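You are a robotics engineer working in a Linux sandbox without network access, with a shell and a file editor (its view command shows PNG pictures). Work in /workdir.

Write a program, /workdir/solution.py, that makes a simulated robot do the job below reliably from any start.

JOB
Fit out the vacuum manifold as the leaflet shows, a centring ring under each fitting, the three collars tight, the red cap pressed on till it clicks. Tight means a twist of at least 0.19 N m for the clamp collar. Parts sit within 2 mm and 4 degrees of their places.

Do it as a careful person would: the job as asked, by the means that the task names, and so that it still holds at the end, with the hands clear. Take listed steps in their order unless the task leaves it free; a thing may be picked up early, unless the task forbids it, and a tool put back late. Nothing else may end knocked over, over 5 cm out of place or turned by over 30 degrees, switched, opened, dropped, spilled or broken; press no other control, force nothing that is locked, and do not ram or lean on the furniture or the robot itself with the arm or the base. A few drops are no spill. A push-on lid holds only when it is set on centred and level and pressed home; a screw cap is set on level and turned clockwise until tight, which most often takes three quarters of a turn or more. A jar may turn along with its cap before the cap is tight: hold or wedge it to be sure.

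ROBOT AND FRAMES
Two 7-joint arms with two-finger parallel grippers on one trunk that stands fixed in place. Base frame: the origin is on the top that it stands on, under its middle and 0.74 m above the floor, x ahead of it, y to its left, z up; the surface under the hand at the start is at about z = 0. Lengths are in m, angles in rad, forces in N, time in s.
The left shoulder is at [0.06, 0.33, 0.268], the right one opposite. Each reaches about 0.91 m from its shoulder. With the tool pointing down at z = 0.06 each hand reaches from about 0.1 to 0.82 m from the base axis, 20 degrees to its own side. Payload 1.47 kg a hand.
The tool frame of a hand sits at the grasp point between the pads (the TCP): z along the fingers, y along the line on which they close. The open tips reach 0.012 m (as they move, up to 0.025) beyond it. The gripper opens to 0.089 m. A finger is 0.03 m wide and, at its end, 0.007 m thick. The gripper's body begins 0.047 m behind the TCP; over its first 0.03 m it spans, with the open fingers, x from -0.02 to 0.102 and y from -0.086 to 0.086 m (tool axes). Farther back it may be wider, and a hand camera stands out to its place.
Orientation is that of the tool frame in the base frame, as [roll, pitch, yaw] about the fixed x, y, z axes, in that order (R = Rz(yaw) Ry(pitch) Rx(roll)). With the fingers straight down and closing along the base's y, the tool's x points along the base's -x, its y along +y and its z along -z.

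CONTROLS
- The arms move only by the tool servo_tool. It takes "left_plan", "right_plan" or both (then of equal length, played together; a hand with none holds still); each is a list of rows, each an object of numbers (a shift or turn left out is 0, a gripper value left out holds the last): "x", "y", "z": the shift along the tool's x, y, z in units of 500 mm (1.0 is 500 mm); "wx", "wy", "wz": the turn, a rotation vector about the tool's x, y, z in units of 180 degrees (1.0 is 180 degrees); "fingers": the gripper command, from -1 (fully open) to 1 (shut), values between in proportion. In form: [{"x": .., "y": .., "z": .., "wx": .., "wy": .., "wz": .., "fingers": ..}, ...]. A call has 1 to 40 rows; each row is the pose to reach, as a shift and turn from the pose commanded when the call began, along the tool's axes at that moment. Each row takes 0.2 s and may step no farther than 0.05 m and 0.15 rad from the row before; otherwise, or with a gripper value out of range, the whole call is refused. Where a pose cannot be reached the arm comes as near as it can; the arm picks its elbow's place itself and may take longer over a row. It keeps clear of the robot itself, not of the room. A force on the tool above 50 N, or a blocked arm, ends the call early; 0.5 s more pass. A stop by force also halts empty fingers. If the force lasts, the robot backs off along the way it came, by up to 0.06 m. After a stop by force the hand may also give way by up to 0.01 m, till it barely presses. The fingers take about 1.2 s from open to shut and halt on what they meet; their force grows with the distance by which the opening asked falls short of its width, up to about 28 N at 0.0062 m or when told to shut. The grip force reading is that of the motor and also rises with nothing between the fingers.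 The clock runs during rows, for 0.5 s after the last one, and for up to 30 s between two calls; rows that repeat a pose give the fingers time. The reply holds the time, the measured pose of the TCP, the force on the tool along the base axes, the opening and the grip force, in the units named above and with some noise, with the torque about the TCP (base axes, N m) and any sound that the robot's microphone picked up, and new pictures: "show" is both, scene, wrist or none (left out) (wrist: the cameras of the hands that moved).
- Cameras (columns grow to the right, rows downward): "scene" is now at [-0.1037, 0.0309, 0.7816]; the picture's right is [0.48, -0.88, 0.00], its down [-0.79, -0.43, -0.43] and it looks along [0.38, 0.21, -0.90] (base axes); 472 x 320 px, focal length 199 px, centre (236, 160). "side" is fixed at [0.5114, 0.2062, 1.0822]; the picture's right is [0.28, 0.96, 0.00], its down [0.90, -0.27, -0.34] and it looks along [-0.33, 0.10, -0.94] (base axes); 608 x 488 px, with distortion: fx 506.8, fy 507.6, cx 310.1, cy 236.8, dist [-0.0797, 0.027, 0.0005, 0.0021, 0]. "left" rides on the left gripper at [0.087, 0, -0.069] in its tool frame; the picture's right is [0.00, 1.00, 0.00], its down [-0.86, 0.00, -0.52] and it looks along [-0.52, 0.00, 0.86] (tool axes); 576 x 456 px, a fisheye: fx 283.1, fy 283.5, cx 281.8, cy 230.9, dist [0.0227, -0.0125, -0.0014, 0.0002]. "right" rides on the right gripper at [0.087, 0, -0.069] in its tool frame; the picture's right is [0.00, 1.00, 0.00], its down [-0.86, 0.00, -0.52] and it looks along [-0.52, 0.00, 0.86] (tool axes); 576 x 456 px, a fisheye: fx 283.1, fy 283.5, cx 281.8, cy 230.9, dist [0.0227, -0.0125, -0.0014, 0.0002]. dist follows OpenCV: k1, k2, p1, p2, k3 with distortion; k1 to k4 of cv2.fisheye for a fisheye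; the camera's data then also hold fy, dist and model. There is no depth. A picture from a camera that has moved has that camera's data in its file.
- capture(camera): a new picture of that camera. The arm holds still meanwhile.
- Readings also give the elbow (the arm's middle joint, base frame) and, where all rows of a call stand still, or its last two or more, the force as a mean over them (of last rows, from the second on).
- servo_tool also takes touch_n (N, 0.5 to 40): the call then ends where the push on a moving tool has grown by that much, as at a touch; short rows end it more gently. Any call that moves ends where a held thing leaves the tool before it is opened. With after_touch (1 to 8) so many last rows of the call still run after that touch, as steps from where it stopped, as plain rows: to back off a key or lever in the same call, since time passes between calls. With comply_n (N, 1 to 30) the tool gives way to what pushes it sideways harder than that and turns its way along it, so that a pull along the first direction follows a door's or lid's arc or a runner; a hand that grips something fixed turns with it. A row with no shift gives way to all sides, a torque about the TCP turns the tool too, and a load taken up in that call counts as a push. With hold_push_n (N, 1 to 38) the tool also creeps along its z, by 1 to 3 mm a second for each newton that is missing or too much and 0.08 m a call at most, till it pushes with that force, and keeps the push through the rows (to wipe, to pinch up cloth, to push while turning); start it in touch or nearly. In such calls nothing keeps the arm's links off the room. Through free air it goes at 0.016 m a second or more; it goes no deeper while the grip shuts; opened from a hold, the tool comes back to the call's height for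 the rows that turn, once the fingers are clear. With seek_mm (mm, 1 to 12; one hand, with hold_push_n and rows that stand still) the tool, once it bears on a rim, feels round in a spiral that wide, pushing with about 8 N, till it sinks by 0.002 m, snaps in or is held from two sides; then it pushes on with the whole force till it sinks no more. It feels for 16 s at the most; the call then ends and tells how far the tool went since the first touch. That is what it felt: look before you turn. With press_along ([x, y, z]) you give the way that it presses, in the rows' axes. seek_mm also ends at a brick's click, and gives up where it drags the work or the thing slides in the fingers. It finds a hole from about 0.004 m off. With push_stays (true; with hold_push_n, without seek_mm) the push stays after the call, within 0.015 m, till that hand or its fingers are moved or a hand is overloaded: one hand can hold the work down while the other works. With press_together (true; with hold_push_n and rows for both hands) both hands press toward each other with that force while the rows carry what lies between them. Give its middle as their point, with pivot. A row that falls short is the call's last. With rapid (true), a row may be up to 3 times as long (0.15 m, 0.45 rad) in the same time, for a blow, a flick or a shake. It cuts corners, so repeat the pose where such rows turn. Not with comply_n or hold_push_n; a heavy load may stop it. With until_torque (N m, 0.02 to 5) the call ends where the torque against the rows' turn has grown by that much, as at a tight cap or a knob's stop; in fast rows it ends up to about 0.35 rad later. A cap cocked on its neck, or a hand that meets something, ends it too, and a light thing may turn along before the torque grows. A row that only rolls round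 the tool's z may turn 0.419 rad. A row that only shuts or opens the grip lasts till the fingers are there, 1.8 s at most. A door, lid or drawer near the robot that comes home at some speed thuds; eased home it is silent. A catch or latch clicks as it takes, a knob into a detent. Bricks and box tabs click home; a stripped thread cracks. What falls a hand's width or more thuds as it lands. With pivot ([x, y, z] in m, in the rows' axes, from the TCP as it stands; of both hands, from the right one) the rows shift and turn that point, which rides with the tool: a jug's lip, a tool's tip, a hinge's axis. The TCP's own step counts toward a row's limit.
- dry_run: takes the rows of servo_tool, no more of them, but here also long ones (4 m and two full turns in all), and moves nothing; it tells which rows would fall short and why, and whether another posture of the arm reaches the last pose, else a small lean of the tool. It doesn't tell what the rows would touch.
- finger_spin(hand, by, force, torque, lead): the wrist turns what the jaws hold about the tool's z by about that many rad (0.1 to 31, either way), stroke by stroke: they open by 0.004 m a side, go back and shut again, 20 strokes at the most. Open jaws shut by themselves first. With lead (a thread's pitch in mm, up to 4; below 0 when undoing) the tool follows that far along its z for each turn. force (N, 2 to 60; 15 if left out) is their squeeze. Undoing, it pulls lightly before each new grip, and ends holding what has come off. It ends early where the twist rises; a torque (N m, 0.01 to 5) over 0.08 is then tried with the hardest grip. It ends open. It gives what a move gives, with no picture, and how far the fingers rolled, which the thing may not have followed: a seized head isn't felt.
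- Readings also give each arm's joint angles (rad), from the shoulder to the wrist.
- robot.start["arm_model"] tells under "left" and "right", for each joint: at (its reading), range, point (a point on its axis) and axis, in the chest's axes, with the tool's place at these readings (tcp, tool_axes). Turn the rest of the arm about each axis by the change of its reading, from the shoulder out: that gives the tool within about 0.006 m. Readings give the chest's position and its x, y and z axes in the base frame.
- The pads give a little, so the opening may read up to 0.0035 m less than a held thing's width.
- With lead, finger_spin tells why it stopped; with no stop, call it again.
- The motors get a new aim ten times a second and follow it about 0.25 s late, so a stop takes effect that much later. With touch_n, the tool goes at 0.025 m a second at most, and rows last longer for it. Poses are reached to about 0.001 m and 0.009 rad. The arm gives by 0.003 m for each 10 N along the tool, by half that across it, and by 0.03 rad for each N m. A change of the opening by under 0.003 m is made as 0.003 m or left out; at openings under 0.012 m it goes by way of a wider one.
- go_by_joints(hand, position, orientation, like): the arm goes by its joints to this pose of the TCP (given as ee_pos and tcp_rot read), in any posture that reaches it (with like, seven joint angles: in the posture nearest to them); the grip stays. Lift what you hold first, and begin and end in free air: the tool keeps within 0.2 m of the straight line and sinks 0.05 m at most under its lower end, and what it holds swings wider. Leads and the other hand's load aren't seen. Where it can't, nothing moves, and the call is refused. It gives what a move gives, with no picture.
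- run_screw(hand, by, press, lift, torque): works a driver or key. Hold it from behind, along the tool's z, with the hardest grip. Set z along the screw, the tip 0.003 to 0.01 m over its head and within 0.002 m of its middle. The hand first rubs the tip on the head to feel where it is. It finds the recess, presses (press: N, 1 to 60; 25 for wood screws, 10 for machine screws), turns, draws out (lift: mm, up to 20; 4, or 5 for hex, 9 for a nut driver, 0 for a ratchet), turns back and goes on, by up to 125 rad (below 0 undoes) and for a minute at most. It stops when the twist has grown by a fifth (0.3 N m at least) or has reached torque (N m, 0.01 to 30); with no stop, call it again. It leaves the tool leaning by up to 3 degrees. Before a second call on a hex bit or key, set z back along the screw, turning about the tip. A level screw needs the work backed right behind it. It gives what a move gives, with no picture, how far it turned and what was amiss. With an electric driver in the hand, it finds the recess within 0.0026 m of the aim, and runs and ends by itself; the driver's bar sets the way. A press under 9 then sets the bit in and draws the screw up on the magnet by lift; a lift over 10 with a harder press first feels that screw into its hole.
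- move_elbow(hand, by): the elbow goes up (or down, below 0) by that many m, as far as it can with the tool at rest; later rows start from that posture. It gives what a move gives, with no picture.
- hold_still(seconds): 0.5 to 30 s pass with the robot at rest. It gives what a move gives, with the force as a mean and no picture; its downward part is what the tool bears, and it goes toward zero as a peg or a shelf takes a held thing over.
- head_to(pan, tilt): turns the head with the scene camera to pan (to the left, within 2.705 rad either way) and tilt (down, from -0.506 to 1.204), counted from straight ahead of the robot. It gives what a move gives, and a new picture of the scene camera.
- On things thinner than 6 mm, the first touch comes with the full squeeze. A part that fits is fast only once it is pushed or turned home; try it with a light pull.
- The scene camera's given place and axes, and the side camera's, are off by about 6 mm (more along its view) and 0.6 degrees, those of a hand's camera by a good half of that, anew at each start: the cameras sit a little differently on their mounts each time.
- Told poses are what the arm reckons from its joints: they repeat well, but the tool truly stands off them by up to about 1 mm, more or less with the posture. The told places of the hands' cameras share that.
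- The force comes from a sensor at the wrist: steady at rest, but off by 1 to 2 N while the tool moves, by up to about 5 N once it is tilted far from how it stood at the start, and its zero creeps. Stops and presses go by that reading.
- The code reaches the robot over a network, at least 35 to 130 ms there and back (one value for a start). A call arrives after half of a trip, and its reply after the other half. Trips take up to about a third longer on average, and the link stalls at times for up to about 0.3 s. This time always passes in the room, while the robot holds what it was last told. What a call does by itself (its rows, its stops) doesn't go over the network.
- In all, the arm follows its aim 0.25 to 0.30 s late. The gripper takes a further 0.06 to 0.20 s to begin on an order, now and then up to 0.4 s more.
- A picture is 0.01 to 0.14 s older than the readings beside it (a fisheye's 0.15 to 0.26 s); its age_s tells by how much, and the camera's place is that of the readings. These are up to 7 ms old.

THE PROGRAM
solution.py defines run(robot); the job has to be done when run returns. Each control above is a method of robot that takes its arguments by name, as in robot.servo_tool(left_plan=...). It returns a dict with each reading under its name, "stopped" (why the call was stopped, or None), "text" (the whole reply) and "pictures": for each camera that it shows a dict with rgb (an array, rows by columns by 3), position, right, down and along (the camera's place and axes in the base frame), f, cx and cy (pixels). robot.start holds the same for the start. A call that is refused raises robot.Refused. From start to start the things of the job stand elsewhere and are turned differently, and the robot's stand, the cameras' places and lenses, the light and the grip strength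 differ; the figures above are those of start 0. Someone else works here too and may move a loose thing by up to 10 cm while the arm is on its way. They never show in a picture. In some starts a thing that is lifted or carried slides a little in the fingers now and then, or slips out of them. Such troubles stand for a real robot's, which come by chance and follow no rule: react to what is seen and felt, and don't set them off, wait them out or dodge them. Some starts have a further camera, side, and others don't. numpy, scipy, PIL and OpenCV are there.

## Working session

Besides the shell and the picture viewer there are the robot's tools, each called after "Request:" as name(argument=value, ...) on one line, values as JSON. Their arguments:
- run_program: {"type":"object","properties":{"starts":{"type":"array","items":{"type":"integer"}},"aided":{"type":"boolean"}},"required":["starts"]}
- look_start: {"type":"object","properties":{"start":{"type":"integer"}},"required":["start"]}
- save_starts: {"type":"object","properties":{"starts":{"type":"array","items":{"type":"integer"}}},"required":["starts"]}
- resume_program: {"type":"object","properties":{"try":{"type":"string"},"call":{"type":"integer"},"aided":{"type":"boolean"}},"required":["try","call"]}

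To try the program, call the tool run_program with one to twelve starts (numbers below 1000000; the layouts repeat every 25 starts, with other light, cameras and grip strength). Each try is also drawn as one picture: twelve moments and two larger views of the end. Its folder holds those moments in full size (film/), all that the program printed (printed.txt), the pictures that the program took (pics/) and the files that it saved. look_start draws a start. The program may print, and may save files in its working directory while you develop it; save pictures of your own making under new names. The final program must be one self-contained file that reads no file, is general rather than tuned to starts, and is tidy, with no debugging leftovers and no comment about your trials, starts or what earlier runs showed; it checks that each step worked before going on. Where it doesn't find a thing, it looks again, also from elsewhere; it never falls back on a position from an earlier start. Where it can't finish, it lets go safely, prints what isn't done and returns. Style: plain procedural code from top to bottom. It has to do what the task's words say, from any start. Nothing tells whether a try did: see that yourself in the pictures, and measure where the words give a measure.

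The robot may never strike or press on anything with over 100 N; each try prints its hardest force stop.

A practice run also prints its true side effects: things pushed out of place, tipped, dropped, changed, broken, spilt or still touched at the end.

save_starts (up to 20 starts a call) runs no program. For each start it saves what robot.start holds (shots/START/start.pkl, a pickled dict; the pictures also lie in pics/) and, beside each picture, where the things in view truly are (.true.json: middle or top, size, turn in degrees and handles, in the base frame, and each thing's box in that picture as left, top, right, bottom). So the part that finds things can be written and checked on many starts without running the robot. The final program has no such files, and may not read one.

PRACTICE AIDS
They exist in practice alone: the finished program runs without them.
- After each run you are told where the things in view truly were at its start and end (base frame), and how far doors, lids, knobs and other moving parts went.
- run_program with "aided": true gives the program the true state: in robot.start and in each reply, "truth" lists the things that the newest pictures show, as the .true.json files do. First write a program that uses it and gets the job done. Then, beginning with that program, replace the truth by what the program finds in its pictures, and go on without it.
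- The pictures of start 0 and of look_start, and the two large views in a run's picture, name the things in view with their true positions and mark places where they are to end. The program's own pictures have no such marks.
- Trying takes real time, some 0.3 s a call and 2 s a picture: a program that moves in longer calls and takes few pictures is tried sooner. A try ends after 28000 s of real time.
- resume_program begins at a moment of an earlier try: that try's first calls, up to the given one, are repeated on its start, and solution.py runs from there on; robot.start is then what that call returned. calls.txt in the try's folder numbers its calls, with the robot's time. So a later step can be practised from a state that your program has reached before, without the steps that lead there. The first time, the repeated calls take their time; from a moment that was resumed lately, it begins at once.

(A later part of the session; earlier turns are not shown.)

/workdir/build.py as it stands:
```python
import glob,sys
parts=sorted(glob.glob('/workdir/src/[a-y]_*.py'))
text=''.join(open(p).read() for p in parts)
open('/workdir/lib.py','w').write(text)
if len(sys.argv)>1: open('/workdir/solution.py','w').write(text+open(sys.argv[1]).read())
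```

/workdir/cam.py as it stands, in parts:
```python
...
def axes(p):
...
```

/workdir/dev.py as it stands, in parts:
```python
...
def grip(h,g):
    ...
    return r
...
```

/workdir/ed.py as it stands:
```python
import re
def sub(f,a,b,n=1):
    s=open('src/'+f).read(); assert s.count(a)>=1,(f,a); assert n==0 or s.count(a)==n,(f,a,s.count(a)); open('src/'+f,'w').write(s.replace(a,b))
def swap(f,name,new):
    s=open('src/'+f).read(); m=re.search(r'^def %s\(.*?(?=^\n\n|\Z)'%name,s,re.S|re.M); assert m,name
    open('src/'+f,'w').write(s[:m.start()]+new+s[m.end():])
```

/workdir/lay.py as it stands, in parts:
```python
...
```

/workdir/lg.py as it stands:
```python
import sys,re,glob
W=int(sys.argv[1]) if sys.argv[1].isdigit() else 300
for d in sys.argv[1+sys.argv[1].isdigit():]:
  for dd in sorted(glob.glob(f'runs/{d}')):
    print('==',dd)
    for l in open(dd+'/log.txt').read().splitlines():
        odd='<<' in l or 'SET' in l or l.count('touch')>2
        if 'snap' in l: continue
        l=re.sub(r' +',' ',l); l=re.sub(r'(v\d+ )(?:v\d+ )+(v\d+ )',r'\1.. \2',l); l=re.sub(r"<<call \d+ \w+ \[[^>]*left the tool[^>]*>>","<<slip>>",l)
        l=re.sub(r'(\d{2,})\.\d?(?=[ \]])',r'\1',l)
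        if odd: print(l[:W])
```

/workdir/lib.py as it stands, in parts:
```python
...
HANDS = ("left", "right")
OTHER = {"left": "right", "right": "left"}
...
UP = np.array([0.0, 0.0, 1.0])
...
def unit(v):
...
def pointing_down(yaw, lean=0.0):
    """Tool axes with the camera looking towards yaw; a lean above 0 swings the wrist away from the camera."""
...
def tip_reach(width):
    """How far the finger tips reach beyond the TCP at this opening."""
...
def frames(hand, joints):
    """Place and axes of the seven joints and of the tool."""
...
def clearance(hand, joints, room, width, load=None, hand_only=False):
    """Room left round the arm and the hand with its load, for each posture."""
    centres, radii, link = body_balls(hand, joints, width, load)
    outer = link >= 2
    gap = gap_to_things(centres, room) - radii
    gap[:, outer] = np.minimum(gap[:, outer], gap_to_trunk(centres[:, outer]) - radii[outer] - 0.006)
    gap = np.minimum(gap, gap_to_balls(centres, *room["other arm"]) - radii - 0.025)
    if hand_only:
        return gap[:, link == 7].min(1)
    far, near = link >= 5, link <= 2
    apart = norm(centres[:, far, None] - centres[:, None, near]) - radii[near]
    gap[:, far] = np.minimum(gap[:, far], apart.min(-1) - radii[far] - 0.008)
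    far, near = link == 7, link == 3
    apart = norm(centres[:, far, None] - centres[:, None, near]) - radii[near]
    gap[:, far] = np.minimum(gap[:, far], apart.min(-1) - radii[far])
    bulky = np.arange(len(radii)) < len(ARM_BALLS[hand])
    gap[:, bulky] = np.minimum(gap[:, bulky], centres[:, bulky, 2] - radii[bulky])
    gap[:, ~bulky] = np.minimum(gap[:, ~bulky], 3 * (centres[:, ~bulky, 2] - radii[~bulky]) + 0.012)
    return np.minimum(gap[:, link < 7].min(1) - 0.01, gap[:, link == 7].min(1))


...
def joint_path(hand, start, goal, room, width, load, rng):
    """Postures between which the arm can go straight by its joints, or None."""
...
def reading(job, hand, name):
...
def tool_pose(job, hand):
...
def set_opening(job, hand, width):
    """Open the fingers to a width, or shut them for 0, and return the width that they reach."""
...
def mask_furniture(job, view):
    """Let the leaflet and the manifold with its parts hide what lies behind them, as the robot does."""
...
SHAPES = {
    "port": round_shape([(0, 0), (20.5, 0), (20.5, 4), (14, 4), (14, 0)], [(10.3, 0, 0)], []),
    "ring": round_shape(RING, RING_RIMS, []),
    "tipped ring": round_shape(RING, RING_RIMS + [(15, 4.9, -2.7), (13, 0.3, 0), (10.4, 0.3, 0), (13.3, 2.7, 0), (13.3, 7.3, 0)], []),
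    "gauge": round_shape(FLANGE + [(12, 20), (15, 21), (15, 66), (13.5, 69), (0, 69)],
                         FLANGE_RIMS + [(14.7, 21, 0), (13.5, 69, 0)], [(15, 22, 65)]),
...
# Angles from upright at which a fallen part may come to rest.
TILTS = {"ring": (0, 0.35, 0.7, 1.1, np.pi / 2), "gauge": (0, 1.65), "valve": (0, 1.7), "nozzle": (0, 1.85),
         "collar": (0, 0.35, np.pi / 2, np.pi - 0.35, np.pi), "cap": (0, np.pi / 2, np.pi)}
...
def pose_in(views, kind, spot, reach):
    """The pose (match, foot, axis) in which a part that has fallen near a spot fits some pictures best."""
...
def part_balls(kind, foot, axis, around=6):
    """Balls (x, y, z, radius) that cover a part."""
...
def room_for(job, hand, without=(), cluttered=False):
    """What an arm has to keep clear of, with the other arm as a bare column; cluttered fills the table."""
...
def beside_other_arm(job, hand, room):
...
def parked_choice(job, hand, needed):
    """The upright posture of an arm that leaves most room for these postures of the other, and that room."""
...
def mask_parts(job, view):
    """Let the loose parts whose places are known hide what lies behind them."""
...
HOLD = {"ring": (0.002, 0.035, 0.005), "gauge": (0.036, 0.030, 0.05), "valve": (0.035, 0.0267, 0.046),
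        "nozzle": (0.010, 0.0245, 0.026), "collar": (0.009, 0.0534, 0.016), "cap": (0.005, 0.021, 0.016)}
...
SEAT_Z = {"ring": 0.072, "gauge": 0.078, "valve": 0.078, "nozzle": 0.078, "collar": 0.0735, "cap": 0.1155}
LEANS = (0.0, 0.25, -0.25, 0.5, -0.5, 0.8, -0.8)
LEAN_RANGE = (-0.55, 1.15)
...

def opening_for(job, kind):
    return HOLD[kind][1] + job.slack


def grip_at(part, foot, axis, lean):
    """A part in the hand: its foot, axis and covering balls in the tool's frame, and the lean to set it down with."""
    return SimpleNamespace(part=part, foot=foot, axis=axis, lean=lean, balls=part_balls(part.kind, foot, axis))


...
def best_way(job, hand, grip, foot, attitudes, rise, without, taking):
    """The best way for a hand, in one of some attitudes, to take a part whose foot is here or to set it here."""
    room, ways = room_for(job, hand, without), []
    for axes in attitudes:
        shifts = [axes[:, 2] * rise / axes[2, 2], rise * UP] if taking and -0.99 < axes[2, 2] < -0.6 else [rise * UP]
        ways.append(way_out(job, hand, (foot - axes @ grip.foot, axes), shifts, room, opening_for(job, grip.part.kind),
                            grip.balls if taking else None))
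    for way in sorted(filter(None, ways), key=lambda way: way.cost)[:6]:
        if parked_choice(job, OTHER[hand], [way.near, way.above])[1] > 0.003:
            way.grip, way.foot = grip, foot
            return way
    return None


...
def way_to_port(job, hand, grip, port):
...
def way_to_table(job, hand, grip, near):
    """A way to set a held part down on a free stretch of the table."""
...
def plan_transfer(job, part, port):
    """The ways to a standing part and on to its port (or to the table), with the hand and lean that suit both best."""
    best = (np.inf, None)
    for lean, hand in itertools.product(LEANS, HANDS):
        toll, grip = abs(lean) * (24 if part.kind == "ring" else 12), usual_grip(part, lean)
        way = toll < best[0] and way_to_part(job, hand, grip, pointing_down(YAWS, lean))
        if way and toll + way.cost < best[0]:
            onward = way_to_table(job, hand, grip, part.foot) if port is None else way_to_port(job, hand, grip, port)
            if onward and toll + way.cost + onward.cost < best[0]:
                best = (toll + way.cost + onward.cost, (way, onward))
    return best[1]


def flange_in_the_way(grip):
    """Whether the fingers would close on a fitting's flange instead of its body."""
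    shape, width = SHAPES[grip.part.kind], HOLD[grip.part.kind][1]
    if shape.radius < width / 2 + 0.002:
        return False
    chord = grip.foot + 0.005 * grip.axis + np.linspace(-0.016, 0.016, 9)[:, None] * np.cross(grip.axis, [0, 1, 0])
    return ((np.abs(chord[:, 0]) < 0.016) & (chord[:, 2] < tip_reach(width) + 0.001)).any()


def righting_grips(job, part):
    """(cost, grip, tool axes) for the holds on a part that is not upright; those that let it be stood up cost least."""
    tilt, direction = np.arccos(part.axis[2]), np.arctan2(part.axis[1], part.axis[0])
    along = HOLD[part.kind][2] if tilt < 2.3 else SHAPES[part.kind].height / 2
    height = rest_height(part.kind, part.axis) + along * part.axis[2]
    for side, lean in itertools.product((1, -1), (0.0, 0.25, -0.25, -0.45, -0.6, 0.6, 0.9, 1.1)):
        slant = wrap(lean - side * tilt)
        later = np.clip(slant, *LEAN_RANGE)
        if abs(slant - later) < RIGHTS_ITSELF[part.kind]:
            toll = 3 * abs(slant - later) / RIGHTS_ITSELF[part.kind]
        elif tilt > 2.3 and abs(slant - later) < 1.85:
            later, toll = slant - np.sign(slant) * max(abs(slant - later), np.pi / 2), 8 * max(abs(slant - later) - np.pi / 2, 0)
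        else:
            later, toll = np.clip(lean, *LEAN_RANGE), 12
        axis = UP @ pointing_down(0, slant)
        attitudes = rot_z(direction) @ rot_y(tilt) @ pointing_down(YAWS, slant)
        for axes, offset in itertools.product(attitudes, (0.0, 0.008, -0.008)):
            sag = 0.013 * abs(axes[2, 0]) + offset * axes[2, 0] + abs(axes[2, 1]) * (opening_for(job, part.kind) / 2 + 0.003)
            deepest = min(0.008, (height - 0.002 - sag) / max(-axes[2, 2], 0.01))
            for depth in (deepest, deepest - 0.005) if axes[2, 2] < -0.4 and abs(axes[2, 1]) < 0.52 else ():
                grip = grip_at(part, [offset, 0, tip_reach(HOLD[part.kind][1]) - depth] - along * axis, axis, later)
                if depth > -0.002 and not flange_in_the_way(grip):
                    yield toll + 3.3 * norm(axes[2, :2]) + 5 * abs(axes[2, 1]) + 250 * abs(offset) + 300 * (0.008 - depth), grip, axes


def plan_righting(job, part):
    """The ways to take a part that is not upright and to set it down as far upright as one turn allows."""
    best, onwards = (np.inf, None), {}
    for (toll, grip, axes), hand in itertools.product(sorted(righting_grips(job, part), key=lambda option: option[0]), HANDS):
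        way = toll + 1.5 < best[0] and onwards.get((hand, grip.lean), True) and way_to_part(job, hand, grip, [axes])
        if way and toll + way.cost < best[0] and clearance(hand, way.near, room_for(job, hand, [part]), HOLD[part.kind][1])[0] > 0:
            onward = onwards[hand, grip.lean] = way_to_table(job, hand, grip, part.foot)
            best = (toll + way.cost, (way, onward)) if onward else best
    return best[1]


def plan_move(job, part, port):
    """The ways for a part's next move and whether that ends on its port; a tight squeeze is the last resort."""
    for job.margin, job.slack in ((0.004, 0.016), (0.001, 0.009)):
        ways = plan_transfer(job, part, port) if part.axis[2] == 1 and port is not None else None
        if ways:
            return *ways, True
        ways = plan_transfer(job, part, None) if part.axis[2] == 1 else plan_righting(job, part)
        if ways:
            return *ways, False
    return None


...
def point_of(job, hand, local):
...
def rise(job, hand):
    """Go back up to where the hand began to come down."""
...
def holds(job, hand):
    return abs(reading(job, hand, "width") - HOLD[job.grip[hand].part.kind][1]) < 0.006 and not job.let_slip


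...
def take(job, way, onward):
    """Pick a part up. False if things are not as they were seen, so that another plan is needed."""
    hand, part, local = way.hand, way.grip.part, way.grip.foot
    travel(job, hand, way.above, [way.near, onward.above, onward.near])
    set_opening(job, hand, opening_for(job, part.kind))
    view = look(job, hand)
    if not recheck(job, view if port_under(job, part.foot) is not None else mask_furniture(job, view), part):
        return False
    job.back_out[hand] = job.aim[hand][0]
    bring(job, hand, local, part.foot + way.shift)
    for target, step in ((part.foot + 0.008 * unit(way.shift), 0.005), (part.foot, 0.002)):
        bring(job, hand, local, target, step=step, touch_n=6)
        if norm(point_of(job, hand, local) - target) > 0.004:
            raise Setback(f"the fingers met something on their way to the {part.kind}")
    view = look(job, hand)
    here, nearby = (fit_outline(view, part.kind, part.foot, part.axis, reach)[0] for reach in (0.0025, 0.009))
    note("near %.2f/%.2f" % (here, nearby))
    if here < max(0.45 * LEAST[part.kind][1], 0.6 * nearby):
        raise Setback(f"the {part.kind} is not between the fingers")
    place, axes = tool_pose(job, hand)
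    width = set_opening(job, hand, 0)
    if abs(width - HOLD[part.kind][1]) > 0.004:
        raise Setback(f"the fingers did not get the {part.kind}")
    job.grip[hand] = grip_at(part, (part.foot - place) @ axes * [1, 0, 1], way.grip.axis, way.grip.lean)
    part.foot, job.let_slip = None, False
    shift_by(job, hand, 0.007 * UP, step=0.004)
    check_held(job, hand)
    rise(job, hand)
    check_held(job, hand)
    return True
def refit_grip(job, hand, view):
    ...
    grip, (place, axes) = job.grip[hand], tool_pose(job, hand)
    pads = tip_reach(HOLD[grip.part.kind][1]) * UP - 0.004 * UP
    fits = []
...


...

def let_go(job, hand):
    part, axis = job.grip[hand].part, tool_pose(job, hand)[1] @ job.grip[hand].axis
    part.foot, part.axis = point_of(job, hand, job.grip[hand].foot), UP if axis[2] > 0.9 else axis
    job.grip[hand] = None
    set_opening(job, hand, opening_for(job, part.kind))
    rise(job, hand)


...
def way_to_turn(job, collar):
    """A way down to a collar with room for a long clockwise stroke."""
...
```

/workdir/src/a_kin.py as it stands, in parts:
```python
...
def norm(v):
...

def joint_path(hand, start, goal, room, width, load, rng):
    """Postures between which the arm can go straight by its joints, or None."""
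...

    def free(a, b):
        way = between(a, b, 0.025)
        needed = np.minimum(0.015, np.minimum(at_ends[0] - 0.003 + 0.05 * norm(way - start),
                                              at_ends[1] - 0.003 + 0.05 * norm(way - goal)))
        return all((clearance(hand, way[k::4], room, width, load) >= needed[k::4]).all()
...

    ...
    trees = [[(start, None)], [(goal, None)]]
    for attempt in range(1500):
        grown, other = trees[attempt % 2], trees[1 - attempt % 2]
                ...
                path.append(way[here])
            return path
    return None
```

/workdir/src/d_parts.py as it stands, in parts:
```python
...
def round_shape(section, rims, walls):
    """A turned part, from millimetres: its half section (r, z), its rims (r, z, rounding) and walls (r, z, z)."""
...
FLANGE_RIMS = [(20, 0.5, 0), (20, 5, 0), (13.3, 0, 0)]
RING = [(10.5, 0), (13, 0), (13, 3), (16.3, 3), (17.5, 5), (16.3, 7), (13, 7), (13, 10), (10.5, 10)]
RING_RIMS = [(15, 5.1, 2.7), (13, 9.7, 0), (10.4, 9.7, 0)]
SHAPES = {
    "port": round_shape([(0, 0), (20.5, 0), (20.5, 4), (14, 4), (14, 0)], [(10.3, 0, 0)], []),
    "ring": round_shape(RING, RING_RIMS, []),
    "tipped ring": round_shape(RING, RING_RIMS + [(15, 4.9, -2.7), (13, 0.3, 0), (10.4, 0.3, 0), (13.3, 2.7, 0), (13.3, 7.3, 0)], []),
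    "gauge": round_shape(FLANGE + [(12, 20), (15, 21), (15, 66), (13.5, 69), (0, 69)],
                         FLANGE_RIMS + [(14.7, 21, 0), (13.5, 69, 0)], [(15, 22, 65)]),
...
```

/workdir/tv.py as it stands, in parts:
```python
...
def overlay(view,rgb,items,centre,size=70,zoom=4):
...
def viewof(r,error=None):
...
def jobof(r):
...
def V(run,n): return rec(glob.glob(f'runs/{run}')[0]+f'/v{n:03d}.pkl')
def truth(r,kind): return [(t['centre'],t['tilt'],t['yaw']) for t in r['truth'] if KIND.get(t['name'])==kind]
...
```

```bash
cd /workdir && python3 - <<'E'
from ed import *
sub('d_parts.py','''RING = [(10.5, 0), (13, 0), (13, 3), (16.3, 3), (17.5, 5), (16.3, 7), (13, 7), (13, 10), (10.5, 10)]
RING_RIMS = [(15, 5.1, 2.7), (13, 9.7, 0), (10.4, 9.7, 0)]
''','''RING = [(10.5, 0), (13, 0), (13, 3.5), (16.3, 3.5), (17.5, 5), (16.3, 6.5), (13, 6.5), (13, 10), (10.5, 10)]
''')
sub('d_parts.py','''round_shape(RING, RING_RIMS, []),
    "tipped ring": round_shape(RING, RING_RIMS + [(15, 4.9, -2.7), (13, 0.3, 0), (10.4, 0.3, 0), (13.3, 2.7, 0), (13.3, 7.3, 0)], []),
''','''round_shape(RING, [(15, 5.1, 2.7), (13, 9.7, 0), (10.4, 9.7, 0)], []),
    "tipped ring": round_shape(RING, [(15.6, 5, 2), (15.6, 5, -2), (13.3, 3.3, 0), (13.3, 6.7, 0)], []),
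''')
E
python3 build.py tail.py && python3 -c "import solution" && rm -f log.txt; export OMP_NUM_THREADS=1 OPENBLAS_NUM_THREADS=1; python3 t27.py | head -4 | cut -c1-150
```

```text
('021_start15', 'ring', (50, 51)) ([0.479, 0.339, 0.017], 90, 114.0) 0.62 [0.48  0.339 0.018] [-0.92 -0.4   0.  ] 3.3s plan 0.2s ('left', np.float64(0
('021_start15', 'ring', (130, 131)) ([0.496, 0.341, 0.017], 90, -179.0) 0.55 [0.496 0.341 0.017] [-0.03  1.    0.  ] 3.0s plan 0.2s ('left', np.float6
('021_start15', 'ring', (141, 142)) ([0.496, 0.341, 0.017], 90, -179.0) 0.55 [0.496 0.341 0.018] [-0.02  1.    0.  ] 3.6s plan 0.2s ('left', np.float6
('021_start18', 'ring', (38, 39)) ([0.247, 0.333, 0.01], 25, 81.0) 0.73 [0.246 0.333 0.009] [ 0.38 -0.04  0.92] 3.4s plan 1.7s ('left', np.float64(1.5
```

Request:
run_program(starts=[22,23,24,18,21,15], aided=true)

```text
start 22: the program ran to its end; ended at 821 s after 445 calls; force stops 1, the hardest at 50 N; side effects: none; picture: runs/022_start22/film.png
truly, at the start (base frame, m): centring ring middle [0.42, 0.548, 0.021], turned -101.0 degrees; gauge head middle [0.465, 0.278, 0.035], turned 119.0 degrees; centring ring middle [0.406, 0.479, 0.021], turned -101.0 degrees; vent valve middle [0.445, 0.181, 0.028], turned 138.0 degrees; centring ring middle [0.392, 0.41, 0.021], turned -101.0 degrees; hose nozzle middle [0.536, 0.363, 0.027], turned -110.0 degrees; clamp collar middle [0.093, -0.069, 0.011], turned 148.0 degrees; clamp collar middle [-0.086, 0.089, 0.011], turned 104.0 degrees; clamp collar middle [0.287, 0.123, 0.011], turned -165.0 degrees; dust cap middle [0.164, -0.108, 0.012], turned 11.0 degrees; ring stand middle [0.406, 0.479, 0.011], turned -101.0 degrees; leaflet middle [0.513, -0.038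, 0.133], turned -119.0 degrees
truly, at the end (base frame, m): centring ring middle [0.25, 0.175, 0.076], turned -126.0 degrees; gauge head middle [0.465, 0.278, 0.035], turned 119.0 degrees; centring ring middle [0.313, 0.238, 0.076], turned -110.0 degrees; vent valve middle [0.445, 0.181, 0.028], turned 138.0 degrees; centring ring middle [0.367, 0.436, 0.005], turned -89.0 degrees; hose nozzle middle [0.536, 0.363, 0.027], turned -110.0 degrees; clamp collar middle [0.093, -0.069, 0.011], turned 148.0 degrees; clamp collar middle [-0.086, 0.089, 0.011], turned 104.0 degrees; clamp collar middle [0.287, 0.123, 0.011], turned -165.0 degrees; dust cap middle [0.164, -0.108, 0.012], turned 11.0 degrees
Setback: dropped on purpose.
Setback: the fingers did not get the ring.
Setback: the ring slipped out of the fingers.
Setback: no hand gets at the ring.
Setback: no hand gets at the ring.
Setback: no hand gets at the ring.
Setback: no hand gets at the ring.
Setback: no hand gets at the ring.
Setback: no hand gets at the ring.
Setback: no hand gets at the ring.
Setback: no hand gets at the ring.
Setback: no hand gets at the ring.
Setback: no hand gets at the ring.
Setback: no hand gets at the ring.
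Setback: no hand gets at the ring.
Setback: no hand gets at the ring.
Setback: no hand gets at the ring.
Giving up: too many tries with the ring.
Not done: ring on PUMP, gauge on GAUGE, valve on VENT, nozzle on PUMP, collar on GAUGE, collar on VENT, collar on PUMP, cap on PUMP.

start 23: the program ran to its end; ended at 1624 s after 864 calls; force stops 0; side effects: none; picture: runs/022_start23/film.png
truly, at the start (base frame, m): centring ring middle [0.164, 0.605, 0.021], turned -81.0 degrees; gauge head middle [0.321, 0.366, 0.035], turned -111.0 degrees; centring ring middle [0.174, 0.536, 0.021], turned -81.0 degrees; vent valve middle [0.344, 0.212, 0.028], turned 127.0 degrees; centring ring middle [0.185, 0.467, 0.021], turned -81.0 degrees; hose nozzle middle [0.265, 0.659, 0.027], turned 5.0 degrees; clamp collar middle [0.418, 0.011, 0.011], turned 87.0 degrees; clamp collar middle [0.064, 0.196, 0.011], turned 133.0 degrees; clamp collar middle [0.315, 0.138, 0.011], turned -7.0 degrees; dust cap middle [0.053, -0.175, 0.012], turned 120.0 degrees; leaflet middle [0.578, 0.154, 0.133], turned -84.0 degrees; ring stand middle [0.174, 0.536, 0.011], turned -81.0 degrees
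truly, at the end (base frame, m): centring ring middle [0.253, 0.11, 0.076], turned 131.0 degrees; gauge head middle [0.253, 0.29, 0.113], turned 63.0 degrees; centring ring middle [0.253, 0.2, 0.076], turned -139.0 degrees; vent valve middle [0.253, 0.2, 0.106], turned -161.0 degrees; centring ring middle [0.253, 0.29, 0.076], turned -28.0 degrees; hose nozzle middle [0.252, 0.11, 0.105], turned -68.0 degrees; clamp collar middle [0.253, 0.2, 0.078], turned 50.0 degrees; clamp collar middle [0.253, 0.29, 0.078], turned 157.0 degrees; clamp collar middle [0.253, 0.11, 0.078], turned -77.0 degrees; dust cap middle [0.252, 0.11, 0.126], turned -24.0 degrees
Setback: dropped on purpose.
Setback: dropped on purpose.
Setback: dropped on purpose.
Setback: dropped on purpose.
Setback: dropped on purpose.
Setback: no free way for the left arm.
Setback: no free way for the left arm.
Setback: no free way for the left arm.
Setback: no free way for the left arm.
Setback: no free way for the left arm.
Setback: no free way for the left arm.
Setback: no free way for the left arm.
Setback: no free way for the left arm.
Setback: dropped on purpose.
The manifold is fitted out.

start 24: the program ran to its end; ended at 1904 s after 1070 calls; force stops 0; side effects: none; picture: runs/022_start24/film.png
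truly, at the start (base frame, m): centring ring middle [0.375, 0.547, 0.021], turned -113.0 degrees; gauge head middle [0.376, 0.21, 0.035], turned 37.0 degrees; centring ring middle [0.348, 0.483, 0.021], turned -113.0 degrees; vent valve middle [0.478, 0.324, 0.028], turned 9.0 degrees; centring ring middle [0.321, 0.418, 0.021], turned -113.0 degrees; hose nozzle middle [0.59, 0.358, 0.027], turned -87.0 degrees; clamp collar middle [0.275, 0.017, 0.011], turned -97.0 degrees; clamp collar middle [0.185, 0.285, 0.011], turned -14.0 degrees; clamp collar middle [0.332, 0.138, 0.011], turned -146.0 degrees; dust cap middle [0.128, -0.043, 0.012], turned 174.0 degrees; leaflet middle [0.53, 0.017, 0.133], turned -129.0 degrees; ring stand middle [0.348, 0.483, 0.011], turned -113.0 degrees
truly, at the end (base frame, m): centring ring middle [0.186, 0.111, 0.076], turned -157.0 degrees; gauge head middle [0.314, 0.238, 0.113], turned -29.0 degrees; centring ring middle [0.314, 0.238, 0.076], turned -156.0 degrees; vent valve middle [0.25, 0.175, 0.106], turned 136.0 degrees; centring ring middle [0.25, 0.175, 0.076], turned 138.0 degrees; hose nozzle middle [0.186, 0.112, 0.105], turned -52.0 degrees; clamp collar middle [0.186, 0.111, 0.078], turned -57.0 degrees; clamp collar middle [0.313, 0.238, 0.078], turned 71.0 degrees; clamp collar middle [0.25, 0.175, 0.078], turned -34.0 degrees; dust cap middle [0.186, 0.112, 0.126], turned 61.0 degrees
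Setback: dropped on purpose.
Setback: dropped on purpose.
Setback: dropped on purpose.
Setback: the left arm stopped (left hand): the held thing left the tool; the commanded pose is now the measured one.
Setback: dropped on purpose.
Setback: the nozzle slipped out of the fingers.
Setback: dropped on purpose.
Setback: the collar slipped out of the fingers.
Setback: no hand gets at the collar.
Setback: no hand gets at the collar.
Setback: dropped on purpose.
The manifold is fitted out.

start 18: the program ran to its end; ended at 3180 s after 1529 calls; force stops 0; side effects: none; picture: runs/022_start18/film.png
truly, at the start (base frame, m): centring ring middle [0.225, 0.45, 0.021], turned -97.0 degrees; gauge head middle [0.085, 0.0, 0.035], turned 170.0 degrees; centring ring middle [0.216, 0.381, 0.021], turned -97.0 degrees; vent valve middle [0.302, 0.185, 0.028], turned 16.0 degrees; centring ring middle [0.208, 0.311, 0.021], turned -97.0 degrees; hose nozzle middle [0.111, 0.181, 0.027], turned 162.0 degrees; clamp collar middle [0.298, -0.264, 0.011], turned -38.0 degrees; clamp collar middle [0.223, -0.138, 0.011], turned -178.0 degrees; clamp collar middle [0.205, -0.223, 0.011], turned -94.0 degrees; dust cap middle [0.278, 0.041, 0.012], turned -81.0 degrees; leaflet middle [0.496, 0.183, 0.133], turned -87.0 degrees; ring stand middle [0.216, 0.381, 0.011], turned -97.0 degrees
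truly, at the end (base frame, m): centring ring middle [0.203, -0.04, 0.076], turned -177.0 degrees; gauge head middle [0.203, 0.14, 0.113], turned 86.0 degrees; centring ring middle [0.203, 0.05, 0.076], turned 84.0 degrees; vent valve middle [0.203, 0.05, 0.106], turned 64.0 degrees; centring ring middle [0.203, 0.14, 0.076], turned 95.0 degrees; hose nozzle middle [0.204, -0.04, 0.105], turned -58.0 degrees; clamp collar middle [0.203, -0.04, 0.078], turned -32.0 degrees; clamp collar middle [0.203, 0.05, 0.078], turned 160.0 degrees; clamp collar middle [0.203, 0.14, 0.078], turned -38.0 degrees; dust cap middle [0.204, -0.04, 0.126], turned 105.0 degrees
Setback: dropped on purpose.
Setback: dropped on purpose.
Setback: dropped on purpose.
Setback: dropped on purpose.
Setback: dropped on purpose.
Setback: not found: collar.
Setback: dropped on purpose.
Setback: no hand gets at the cap.
The manifold is fitted out.

start 21: the program ran to its end; ended at 609 s after 390 calls; force stops 0; side effects: none; picture: runs/022_start21/film.png
truly, at the start (base frame, m): centring ring middle [0.256, 0.554, 0.021], turned -93.0 degrees; gauge head middle [0.118, 0.441, 0.035], turned -29.0 degrees; centring ring middle [0.252, 0.484, 0.021], turned -93.0 degrees; vent valve middle [0.011, 0.442, 0.028], turned -5.0 degrees; centring ring middle [0.248, 0.414, 0.021], turned -93.0 degrees; hose nozzle middle [0.455, 0.486, 0.027], turned -138.0 degrees; clamp collar middle [0.364, 0.062, 0.011], turned -35.0 degrees; clamp collar middle [0.417, -0.126, 0.011], turned -13.0 degrees; clamp collar middle [0.14, -0.092, 0.011], turned -133.0 degrees; dust cap middle [0.301, 0.136, 0.012], turned -112.0 degrees; leaflet middle [0.614, 0.197, 0.133], turned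 -104.0 degrees
truly, at the end (base frame, m): 
Setback: dropped on purpose.
Setback: dropped on purpose.
Setback: the fingers did not get the gauge.
Setback: the fingers did not get the gauge.
Setback: the fingers did not get the gauge.
Setback: the fingers did not get the gauge.
Setback: the fingers did not get the gauge.
Setback: the fingers did not get the gauge.
Setback: the fingers did not get the gauge.
Setback: the fingers did not get the gauge.
Setback: the fingers did not get the gauge.
Setback: the fingers did not get the gauge.
Setback: the fingers did not get the gauge.
Setback: the fingers did not get the gauge.
Setback: the fingers did not get the gauge.
Giving up: too many tries with the gauge.
Not done: gauge on GAUGE, valve on VENT, nozzle on PUMP, collar on GAUGE, collar on VENT, collar on PUMP, cap on PUMP.

start 15: the program ran to its end; ended at 2013 s after 1110 calls; force stops 0; side effects: none; picture: runs/022_start15/film.png
truly, at the start (base frame, m): centring ring middle [0.453, 0.492, 0.021], turned -122.0 degrees; gauge head middle [0.255, 0.073, 0.035], turned 90.0 degrees; centring ring middle [0.417, 0.432, 0.021], turned -122.0 degrees; vent valve middle [0.174, 0.281, 0.028], turned 160.0 degrees; centring ring middle [0.38, 0.373, 0.021], turned -122.0 degrees; hose nozzle middle [0.278, 0.347, 0.027], turned -10.0 degrees; clamp collar middle [0.141, 0.202, 0.011], turned 43.0 degrees; clamp collar middle [-0.118, -0.048, 0.011], turned 67.0 degrees; clamp collar middle [0.271, -0.106, 0.011], turned -23.0 degrees; dust cap middle [0.079, 0.013, 0.012], turned 157.0 degrees; leaflet middle [0.546, 0.07, 0.133], turned -138.0 degrees; ring stand middle [0.417, 0.432, 0.011], turned -122.0 degrees
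truly, at the end (base frame, m): centring ring middle [0.186, 0.111, 0.076], turned 115.0 degrees; gauge head middle [0.314, 0.238, 0.113], turned -103.0 degrees; centring ring middle [0.314, 0.238, 0.076], turned -130.0 degrees; vent valve middle [0.25, 0.174, 0.106], turned 6.0 degrees; centring ring middle [0.25, 0.174, 0.076], turned -54.0 degrees; hose nozzle middle [0.185, 0.11, 0.105], turned 106.0 degrees; clamp collar middle [0.313, 0.238, 0.078], turned -60.0 degrees; clamp collar middle [0.186, 0.111, 0.078], turned -76.0 degrees; clamp collar middle [0.25, 0.175, 0.078], turned 4.0 degrees; dust cap middle [0.185, 0.11, 0.126], turned -159.0 degrees
Setback: dropped on purpose.
Setback: the ring is not between the fingers.
Setback: the left arm stopped (left hand): the held thing left the tool; the commanded pose is now the measured one.
Setback: the right arm stopped (right hand): the held thing left the tool; the commanded pose is now the measured one.
Setback: dropped on purpose.
Setback: the valve slipped out of the fingers.
Setback: dropped on purpose.
Setback: dropped on purpose.
Setback: dropped on purpose.
The manifold is fitted out.
```

```bash
cd /workdir; python3 lg.py 420 022_start22 2>&1 | head -9; python3 lg.py 260 022_start21 2>&1 | sed -n 4,8p;  python3 lg.py 260 022_start23 2>&1 | grep -B2 -m2 "no free way"
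```

```text
== runs/022_start22
ring0 l c1.3 l0.00>0.00 ; v29 hover 0.77 [0.5 1. 0. ]; v30 near 0.69/0.69; <<call 130 servo_tool ['heard: thud']>> 
SET: dropped on purpose; v31 .. v33 inspect 0.72/2 [350 441 -0.3] [ 0. 0. 10]; v34 witness 0.74; 0.73 0.2; 
SET: the fingers did not get the ring; 
ring0 l c3.6 l0.80>0.80 ; v37 hover 0.62 [ 4.6 -0.9 0. ]; v38 near 0.71/0.71; <<call 167 servo_tool ['stopped in row 2 (left hand): the force on the tool passed its limit at 50 N (the readings']>> 
SET: the ring slipped out of the fingers; v39 .. v41 inspect 0.54/2 [446 473 -18] [-9.7 0.9 2.2]; v42 v43 inspect 0.72/2 [367 436 -0.7] [ 0. 0. 10]; v44 witness 0.74; 0.72 -0.2; 
SET: no hand gets at the ring; v54 .. v56 inspect 0.44/2 [439 429 -8.8] [ 9.9 -0.8 1.3]; v57 v58 inspect 0.72/2 [367 436 -0. ] [ 0. 0. 10]; v59 witness 0.75; 0.73 -0.0; 
SET: no hand gets at the ring; v60 .. v62 inspect 0.73/2 [367 436 -0.2] [ 0. 0. 10]; v63 witness 0.74; 0.74 -0.2; 
SET: no hand gets at the ring; v64 .. v66 inspect 0.73/2 [367 436 -0.1] [ 0. 0. 10]; v67 witness 0.72; 0.72 -0.1; 
SET: dropped on purpose; v48 .. v50 inspect 0.31/2 [154 610 -0.8] [ 0. 0. 10]; v51 witness 0.32; 0.33 -1.3; 
SET: the fingers did not get the gauge; 
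SET: the fingers did not get the gauge; 
SET: the fingers did not get the gauge; 
SET: the fingers did not get the gauge; 
SET: dropped on purpose; v83 .. v85 inspect 0.56/2 [ 377 -196 21] [ -0. -0. -10]; v86 witness 0.54; 0.55 -0.1; 
collar0 r c1.5 l0.25>-0.25 ; v87 hover 0.53 [0.5 0.7 0. ]; v88 near 0.57/0.57; v89 grip 0.60 [0.1]; seat 0.45/1.0 [ 0.7 -0.1]; touch [-0.1 0.3 -0.1]; v90 set 0.29 [0. 0.2]; <<retrace False >>; 
SET: no free way for the left arm; <<retrace False >>; 
SET: no free way for the left arm; <<retrace False >>; 
```

```bash
cd /workdir && grep -A2 "dropped on" runs/022_start22/log.txt | tr -s ' ' | sed -n 2p | cut -c1-300; python3 - <<'E'
from tv import *
for n in (35,36,37,38,42):
    r=V('022_start22',n);print(n,[(t['centre'],t['size'],t['yaw']) for t in r['truth'] if 'stand' in t['name']],r['stand'],r['state']['left_force'],r['state']['left_ee_pos'])
E
python3 - <<'E'
from tv import *
ims=[]
for n in (35,36,37,38):
    r=V('022_start22',n);v=viewof(r);f=[p[1] for p in r['parts'] if p[0]=='ring' and p[1][2]<0.01][0]
    ims.append(overlay(v,r['picture']['rgb'],[('ring',f,UP)],f,size=105,zoom=2))
cv2.imwrite('v/a.png',np.hstack(ims))
E
```

```text
ring0 l c3.5 l0.80>0.80 ; v35 hover 0.63 [ 1. -0.9 0. ]; v36 near 0.73/0.73; 
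35 [([0.406, 0.479, 0.011], [0.2, 0.056, 0.021], -101.0)] [0.4057 0.4792 1.3787] [0.2, -0.5, -0.4] [0.2464, 0.5021, 0.1255]
36 [([0.406, 0.479, 0.011], [0.2, 0.056, 0.021], -101.0)] [0.4057 0.4792 1.3787] [-0.4, 0.9, 2.0] [0.3362, 0.4496, 0.0263]
37 [([0.408, 0.479, 0.011], [0.2, 0.056, 0.021], -100.0)] [0.4057 0.4792 1.3787] [0.4, -0.5, 0.0] [0.2473, 0.5008, 0.1258]
38 [([0.408, 0.479, 0.011], [0.2, 0.056, 0.021], -100.0)] [0.4057 0.4792 1.3787] [-1.8, -0.1, 3.3] [0.3409, 0.4483, 0.0262]
42 [([0.417, 0.477, 0.011], [0.2, 0.056, 0.021], -95.0)] [0.4057 0.4792 1.3787] [0.2, -0.6, 0.1] [0.3684, 0.4324, 0.1125]
```

View /workdir/v/a.png

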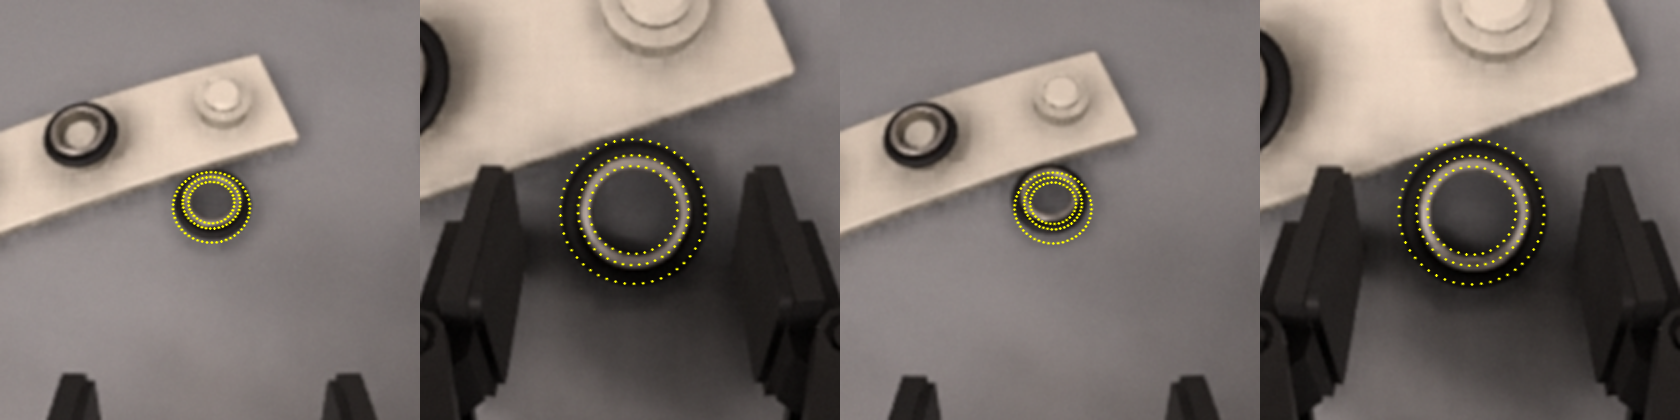

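```bash
cd /workdir && python3 - <<'E'
from ed import *
sub('a_kin.py','3 * (centres[:, ~bulky, 2] - radii[~bulky]) + 0.012)','4 * (centres[:, ~bulky, 2] - radii[~bulky]) - 0.005)')
sub('d_parts.py','"gauge": (0, 1.65), "valve": (0, 1.7)','"gauge": (0, 1.65, np.pi), "valve": (0, 1.7, np.pi)')
swap('g_plan.py','opening_for','''def on_its_head(part):
    return part.axis[2] < -0.66


def hold_of(part):
    """A part's width between the fingers, and how far over its foot they take it; a fitting on its head goes by its flange."""
    if not on_its_head(part):
        return HOLD[part.kind][1:]
    return 2 * SHAPES[part.kind].radius, 0.002 if part.kind in FITTINGS else SHAPES[part.kind].height / 2
''')
sub('g_plan.py','''LEANS = (0.0''','''FITTINGS = ("gauge", "valve", "nozzle")
LEANS = (0.0''')
sub('g_plan.py','''lean=lean, balls=part_balls(part.kind, foot, axis))''','''lean=lean, width=hold_of(part)[0],
                           balls=part_balls(part.kind, foot, axis))''')
sub('g_plan.py','''room, opening_for(job, grip.part.kind),
                            grip.balls if taking else None))
    for way in sorted(filter(None, ways), key=lambda way: way.cost)[:6]:
''','''room, grip.width + job.slack,
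                            grip.balls if taking else None))
    ways = [way for way in ways if way and clearance(hand, way.near, room, grip.width, hand_only=True)[0] > -0.001]
    for way in sorted(ways, key=lambda way: way.cost)[:6]:
''')
sub('g_plan.py','''onward = way_to_table(job, hand, grip, part.foot) if port is None else way_to_port(job, hand, grip, port)''','''onward = way_to_port(job, hand, grip, port)''')
sub('g_plan.py','on to its port (or to the table), with','on to its port, with')
sub('g_plan.py','''    shape, width = SHAPES[grip.part.kind], HOLD[grip.part.kind][1]
    if shape.radius < width / 2 + 0.002:
''','''    if SHAPES[grip.part.kind].radius < grip.width / 2 + 0.002:
''')
sub('g_plan.py','tip_reach(width) + 0.001)).any()','tip_reach(grip.width) + 0.001)).any()')
sub('g_plan.py','''    along = HOLD[part.kind][2] if tilt < 2.3 else SHAPES[part.kind].height / 2
''','''    width, along = hold_of(part)
''')
sub('g_plan.py','elif tilt > 2.3 and','elif on_its_head(part) and')
sub('g_plan.py','(opening_for(job, part.kind) / 2 + 0.003)','((width + job.slack) / 2 + 0.003)')
sub('g_plan.py','tip_reach(HOLD[part.kind][1]) - depth','tip_reach(width) - depth')
sub('g_plan.py',' and clearance(hand, way.near, room_for(job, hand, [part]), HOLD[part.kind][1])[0] > 0:',':')
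sub('g_plan.py','for the holds on a part that is not upright; those that let it be stood up cost least','for the holds on a part in any pose; those that let it be stood up cost least')
sub('g_plan.py','The ways to take a part that is not upright and to set it down as far upright as one turn allows.','The ways to take a part in any pose and to set it on the table, as far upright as one turn allows.')
sub('g_plan.py','ways = plan_transfer(job, part, None) if part.axis[2] == 1 else plan_righting(job, part)','ways = plan_righting(job, part)')
sub('h_hand.py','- HOLD[job.grip[hand].part.kind][1]) < 0.006','- job.grip[hand].width) < 0.006')
sub('h_hand.py','''    set_opening(job, hand, opening_for(job, part.kind))
    view''','''    set_opening(job, hand, way.grip.width + job.slack)
    view''')
sub('h_hand.py','abs(width - HOLD[part.kind][1]) > 0.004','abs(width - way.grip.width) > 0.004')
sub('h_hand.py','tip_reach(HOLD[grip.part.kind][1]) * UP - 0.004 * UP','(tip_reach(grip.width) - 0.004) * UP')
swap('h_hand.py','let_go','''def let_go(job, hand):
    grip, job.grip[hand] = job.grip[hand], None
    axis = tool_pose(job, hand)[1] @ grip.axis
    grip.part.foot, grip.part.axis = point_of(job, hand, grip.foot), UP if axis[2] > 0.97 else axis
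    set_opening(job, hand, grip.width + job.slack)
    rise(job, hand)
''')
E
sed -i 's/opening_for(job, part.kind)/g.width + 0.016/' x4.py; python3 build.py; grep -n "opening_for" lib.py; cat > t29.py <<'E'
from tv import *
import lib
r=V('022_start22',44);job=jobof(r);p=[p for p in job.parts if p.foot is None][0];p.foot=np.array([0.367,0.436,0.])
job.stand=np.array([0.417,0.477,np.radians(85)])
t=time.time();pl=plan_move(job,p,2);print(time.time()-t,pl[2],pl[0].axes[2],pl[0].grip.foot,job.margin)
rs=[V('022_start21',n) for n in (49,50)];job=jobof(rs[1]);vs=[mask_parts(job,mask_furniture(job,viewof(r))) for r in rs]
m,f,a=pose_in(vs,'gauge',np.array([0.154,0.61,0]),0.04);print(m,f,a,truth(rs[1],'gauge'))
p=[p for p in job.parts if p.foot is None][0];p.foot,p.axis=f,a
t=time.time();pl=plan_move(job,p,0);print(time.time()-t,pl[2],pl[0].axes[2],pl[0].grip.foot,pl[0].grip.lean,pointing_down(0,pl[0].grip.lean)@pl[0].grip.axis,job.margin)
r=V('022_start23',90);job=jobof(r)
c=[p for p in job.parts if p.kind=='collar' and p.foot[2]>0.05][0];c.port=0
for h in HANDS: print(h,reading(job,h,'joint angles'))
w=way_to_turn(job,c);print(w.hand,w.above)
q,g=parked_choice(job,OTHER[w.hand],np.vstack([reading(job,w.hand,'joint angles'),w.above,*w.sweep[::3]]));print(q,g)
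h=w.hand;room=beside_other_arm(job,h,room_for(job,h,cluttered=True))
print(clearance(h,[reading(job,h,'joint angles'),w.above],room,0.07))
E
python3 t29.py; grep -A12 -m1 "no free way" runs/022_start23/log.txt | tail -5 | tr -s ' '| cut -c1-150; grep -n -A6 " capture" runs/022_start23/calls.txt | awk -F'[-: ]' '$2>=492 && $2<=0' | head -1; python3 -c "
from tv import *
print([V('022_start23',n)['call'] for n in (90,91)]);r=V('022_start23',91);print(r['state']['left_joint angles'],r['state']['right_joint angles'])"
```

```text
4.831879377365112 False [ 0.  0. -1.] [0.008  0.     0.0263] 0.001
0.4984227773246445 [0.1549 0.6099 0.0685] [-0. -0. -1.] []
0.9957623481750488 False [-0.435   0.     -0.9004] [-0.0009  0.      0.0141] 1.1207963267948964 [-1.  0.  0.] 0.004
left [ 1.913 -0.398  0.019  0.899  0.038  2.302 -0.318]
right [ 1.243  0.435  0.087  1.529 -0.201  0.97  -2.51 ]
right [ 1.1841  0.6725  0.139   1.1341 -0.0888  1.3405 -1.0428]
[ 0.4   -0.4    0.     0.9    0.     2.3   -0.159] 0.015357731028183908
[0.0252 0.018 ]
turn l 2.4 0.31 [-0.3 -0.4]; stop 18.5; -0.16; 0.15; 0.16; 0.19; 0.22; 0.23; 0.26; 0.29; 
collar1 r c0.8 l0.00>0.00 ; v92 hover 0.53 [-0. 1. 0.]; v93 near 0.47/0.47; v94 grip 0.54 [0.1]; seat 0.48/0.9 [-0.6 -0.6]; touch [ 0.4 0.7 -0.2]; v95
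turn r 2.4 0.28 [ 0.1 -0.2]; stop 18.6; -0.16; 0.17; 0.19; 0.20; 0.26; 0.26; 0.25; 0.26; 0.27; 
collar2 l c2.9 l0.45>1.12 <<stage>>; v97 hover 0.56 [ 0.2 -0.3 0. ]; v98 near 0.52/0.51; v99 v100 v101 inspect 0.50/2 [ 381.9 -219.5 27.7] [ -0. -10. 
collar2 r c1.5 l0.45>1.12 <<stage>>; v103 hover 0.59 [ 0.1 -0.2 0. ]; v104 near 0.61/0.61; 
[492, 498]
[0.991, -1.274, -0.557, 2.801, -0.531, 1.566, -0.23] [1.206, -0.401, 0.007, 0.901, 0.017, 2.3, -1.269]
```

```bash
cd /workdir && cat > t30.py <<'E'
from tv import *
r=V('022_start23',90);job=jobof(r)
q=reading(job,'left','joint angles');g=np.array([ 0.4,-0.4,0.,0.9,0.,2.3,-0.159])
room=beside_other_arm(job,'left',room_for(job,'left',cluttered=True))
print(clearance('left',np.linspace(q,g,12),room,0.06))
t=time.time();print(joint_path('left',q,g,room,0.06,None,job.rng),time.time()-t)
qr=reading(job,'right','joint angles')
print([f[0].round(2).tolist() for f in frames('right',qr)][2:], [f[0].round(2).tolist() for f in frames('left',q)][2:])
E
python3 t30.py
```

```text
[0.0152 0.0146 0.0144 0.0146 0.0152 0.0163 0.0177 0.0195 0.0216 0.024  0.0265 0.0291]
None 8.98597002029419
[[0.1, -0.21, 0.53], [0.11, -0.17, 0.51], [0.19, 0.17, 0.45], [0.19, 0.17, 0.45], [0.22, 0.26, 0.37], [0.25, 0.29, 0.23]] [[0.1, 0.44, 0.54], [0.08, 0.39, 0.56], [0.04, 0.3, 0.9], [0.04, 0.3, 0.9], [0.0, 0.21, 0.83], [-0.02, 0.16, 0.69]]
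```

```bash
cd /workdir && python3 - <<'E'
from ed import *
sub('a_kin.py','def joint_path(hand, start, goal, room, width, load, rng):','def joint_path(hand, start, goal, room, width, load, rng, margin=0.015):')
sub('a_kin.py','''        needed = np.minimum(0.015, np.minimum(at_ends[0] - 0.003 + 0.05 * norm(way - start),
                                              at_ends[1] - 0.003 + 0.05 * norm(way - goal)))''','''        needed = np.minimum(margin, np.minimum(at_ends[0] - 0.003 + 0.05 * norm(way - start),
                                               at_ends[1] - 0.003 + 0.05 * norm(way - goal)))''')
sub('a_kin.py','for attempt in range(1500):','for attempt in range(1000):')
sub('a_kin.py','''            return path
    return None''','''            return path
    return joint_path(hand, start, goal, room, width, load, rng, 0.003) if margin > 0.003 else None''')
E
python3 build.py; python3 t30.py | sed -n 2p; python3 lg.py 330 022_start24 2>&1 | grep -B3 -A2 -m1 "no hand gets"; python3 lg.py 600 022_start18 2>&1 | grep -B1 -A1 -E "no hand gets|not found"| cut -c1-520
```

```text
[array([ 0.4  , -0.4  ,  0.   ,  0.9  ,  0.   ,  2.3  , -0.159])] 5.861110210418701
collar1 r c0.7 l0.00>0.00 ; v128 hover 0.55 [-2.1 0.4 0. ]; v129 near 0.48/0.48; <<slip>> 
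SET: the collar slipped out of the fingers; v130 .. v132 inspect 0.35/2 [209 149 67] [ 7.5 -6.7 -0. ]; v133 witness 0.33; 0.34 40.2; 
collar1 l c0.8 l0.00>1.15 <<stage>>; v134 hover 0.49 [-0.6 -0.3 0. ]; v135 near 0.47/0.47; 
SET: no hand gets at the collar; v141 .. v143 inspect 0.40/2 [320 187 32] [-7.1 6.8 2.1]; v144 witness 0.49; 0.36 8.0; 
SET: no hand gets at the collar; v145 .. v147 inspect 0.49/2 [302 1.5 -1. ] [ 0. 0. 10]; v148 witness 0.56; 0.52 -0.0; 
cap2 r c1.6 l0.00>0.00 ; v154 hover 0.68 [-1.1 1.4 0. ]; v155 near 0.62/0.62; <<call 982 servo_tool ['heard: thud']>> 
collar1 l c1.7 l0.45>1.12 <<stage>>; v171 hover 0.57 [ 0.4 -0.6 0. ]; v172 near 0.53/0.53; v173 .. v175 inspect 0.08/2 [ 201 -504 -125] [-7.2 -6.3 2.9]; v176 v177 inspect 0.66/2 [ 297 -263 -0. ] [ 0. 0. 10]; v178 .. v180 inspect 0.06/2 [ 90 187 60] [-7.4 -6.5 -1.6]; v181 v182 inspect 0.21/2 [ 430 -166 15] [0.2 2.8 9.6]; v183 .. v186 inspect 0.14/2 [ 34 -36 22] [-7.1 7.1 -0. ]; v187 .. v189 inspect 0.19/2 [254 24 53] [-9.8 1.8 1.1]; v190 .. v204 
SET: not found: collar; v205 .. v207 inspect 0.65/2 [ 297 -263 0. ] [ 0. 0. 10]; v208 v209 inspect 0.49/2 [ 422 -168 27] [8.6 5.2 0. ]; v210 witness 0.53; 0.50 -0.1; 
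collar1 r c2.0 l0.45>1.12 <<stage>>; v211 hover 0.55 [0.3 1.2 0. ]; v212 near 0.47/0.47; 
SET: dropped on purpose; v225 .. v227 inspect 0.71/2 [418 -49 23] [ -0. -0. -10]; v228 witness 0.73; 0.56 -2.1; 
SET: no hand gets at the cap; v229 .. v231 inspect 0.68/2 [419 -49 24 ] [ -0. -0. -10]; v232 witness 0.71; 0.70 1.0; 
cap2 l c2.2 l0.90>-0.55 <<stage>>; v233 hover 0.66 [ 0.8 -0.4 0. ]; v234 near 0.72/0.72; v235 .. v237 inspect 0.61/2 [ 424 -173 9.3] [4.8 8.8 0.7]; v238 witness 0.63; 0.61 -0.7; 
```

```bash
cd /workdir && grep "v134 hover" runs/022_start24/log.txt | tr -s ' ' | cut -c60-400; python3 - <<'E'
from tv import *
ims=[]
for n in (142,143,144):
    r=V('022_start24',n);v=viewof(r)
    f=np.array([.320,.187,.032]);a=unit(np.array([-7.1,6.8,2.1]))
    ims.append(overlay(v,r['picture']['rgb'],[('collar',f,a)],f,size=105,zoom=2))
print(truth(r,'collar'),[(p[1],p[3]) for p in r['parts'] if p[0]=='collar'])
r=V('022_start24',141);print(truth(r,'collar'),[(p[1],p[3]) for p in r['parts'] if p[0]=='collar'])
cv2.imwrite('v/a.png',np.hstack(ims))
E
```

```text
-0.3 0. ]; v135 near 0.47/0.47; 
[([0.303, 0.001, 0.011], 0, -101.0), ([0.313, 0.238, 0.078], 0, 71.0), ([0.25, 0.175, 0.078], 0, -34.0)] [(None, None), (array([0.2496, 0.1749, 0.067 ]), 1), (array([0.3117, 0.2384, 0.067 ]), 0)]
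[([0.303, 0.001, 0.011], 0, -101.0), ([0.313, 0.238, 0.078], 0, 71.0), ([0.25, 0.175, 0.078], 0, -34.0)] [(None, None), (array([0.2496, 0.1749, 0.067 ]), 1), (array([0.3117, 0.2384, 0.067 ]), 0)]
```

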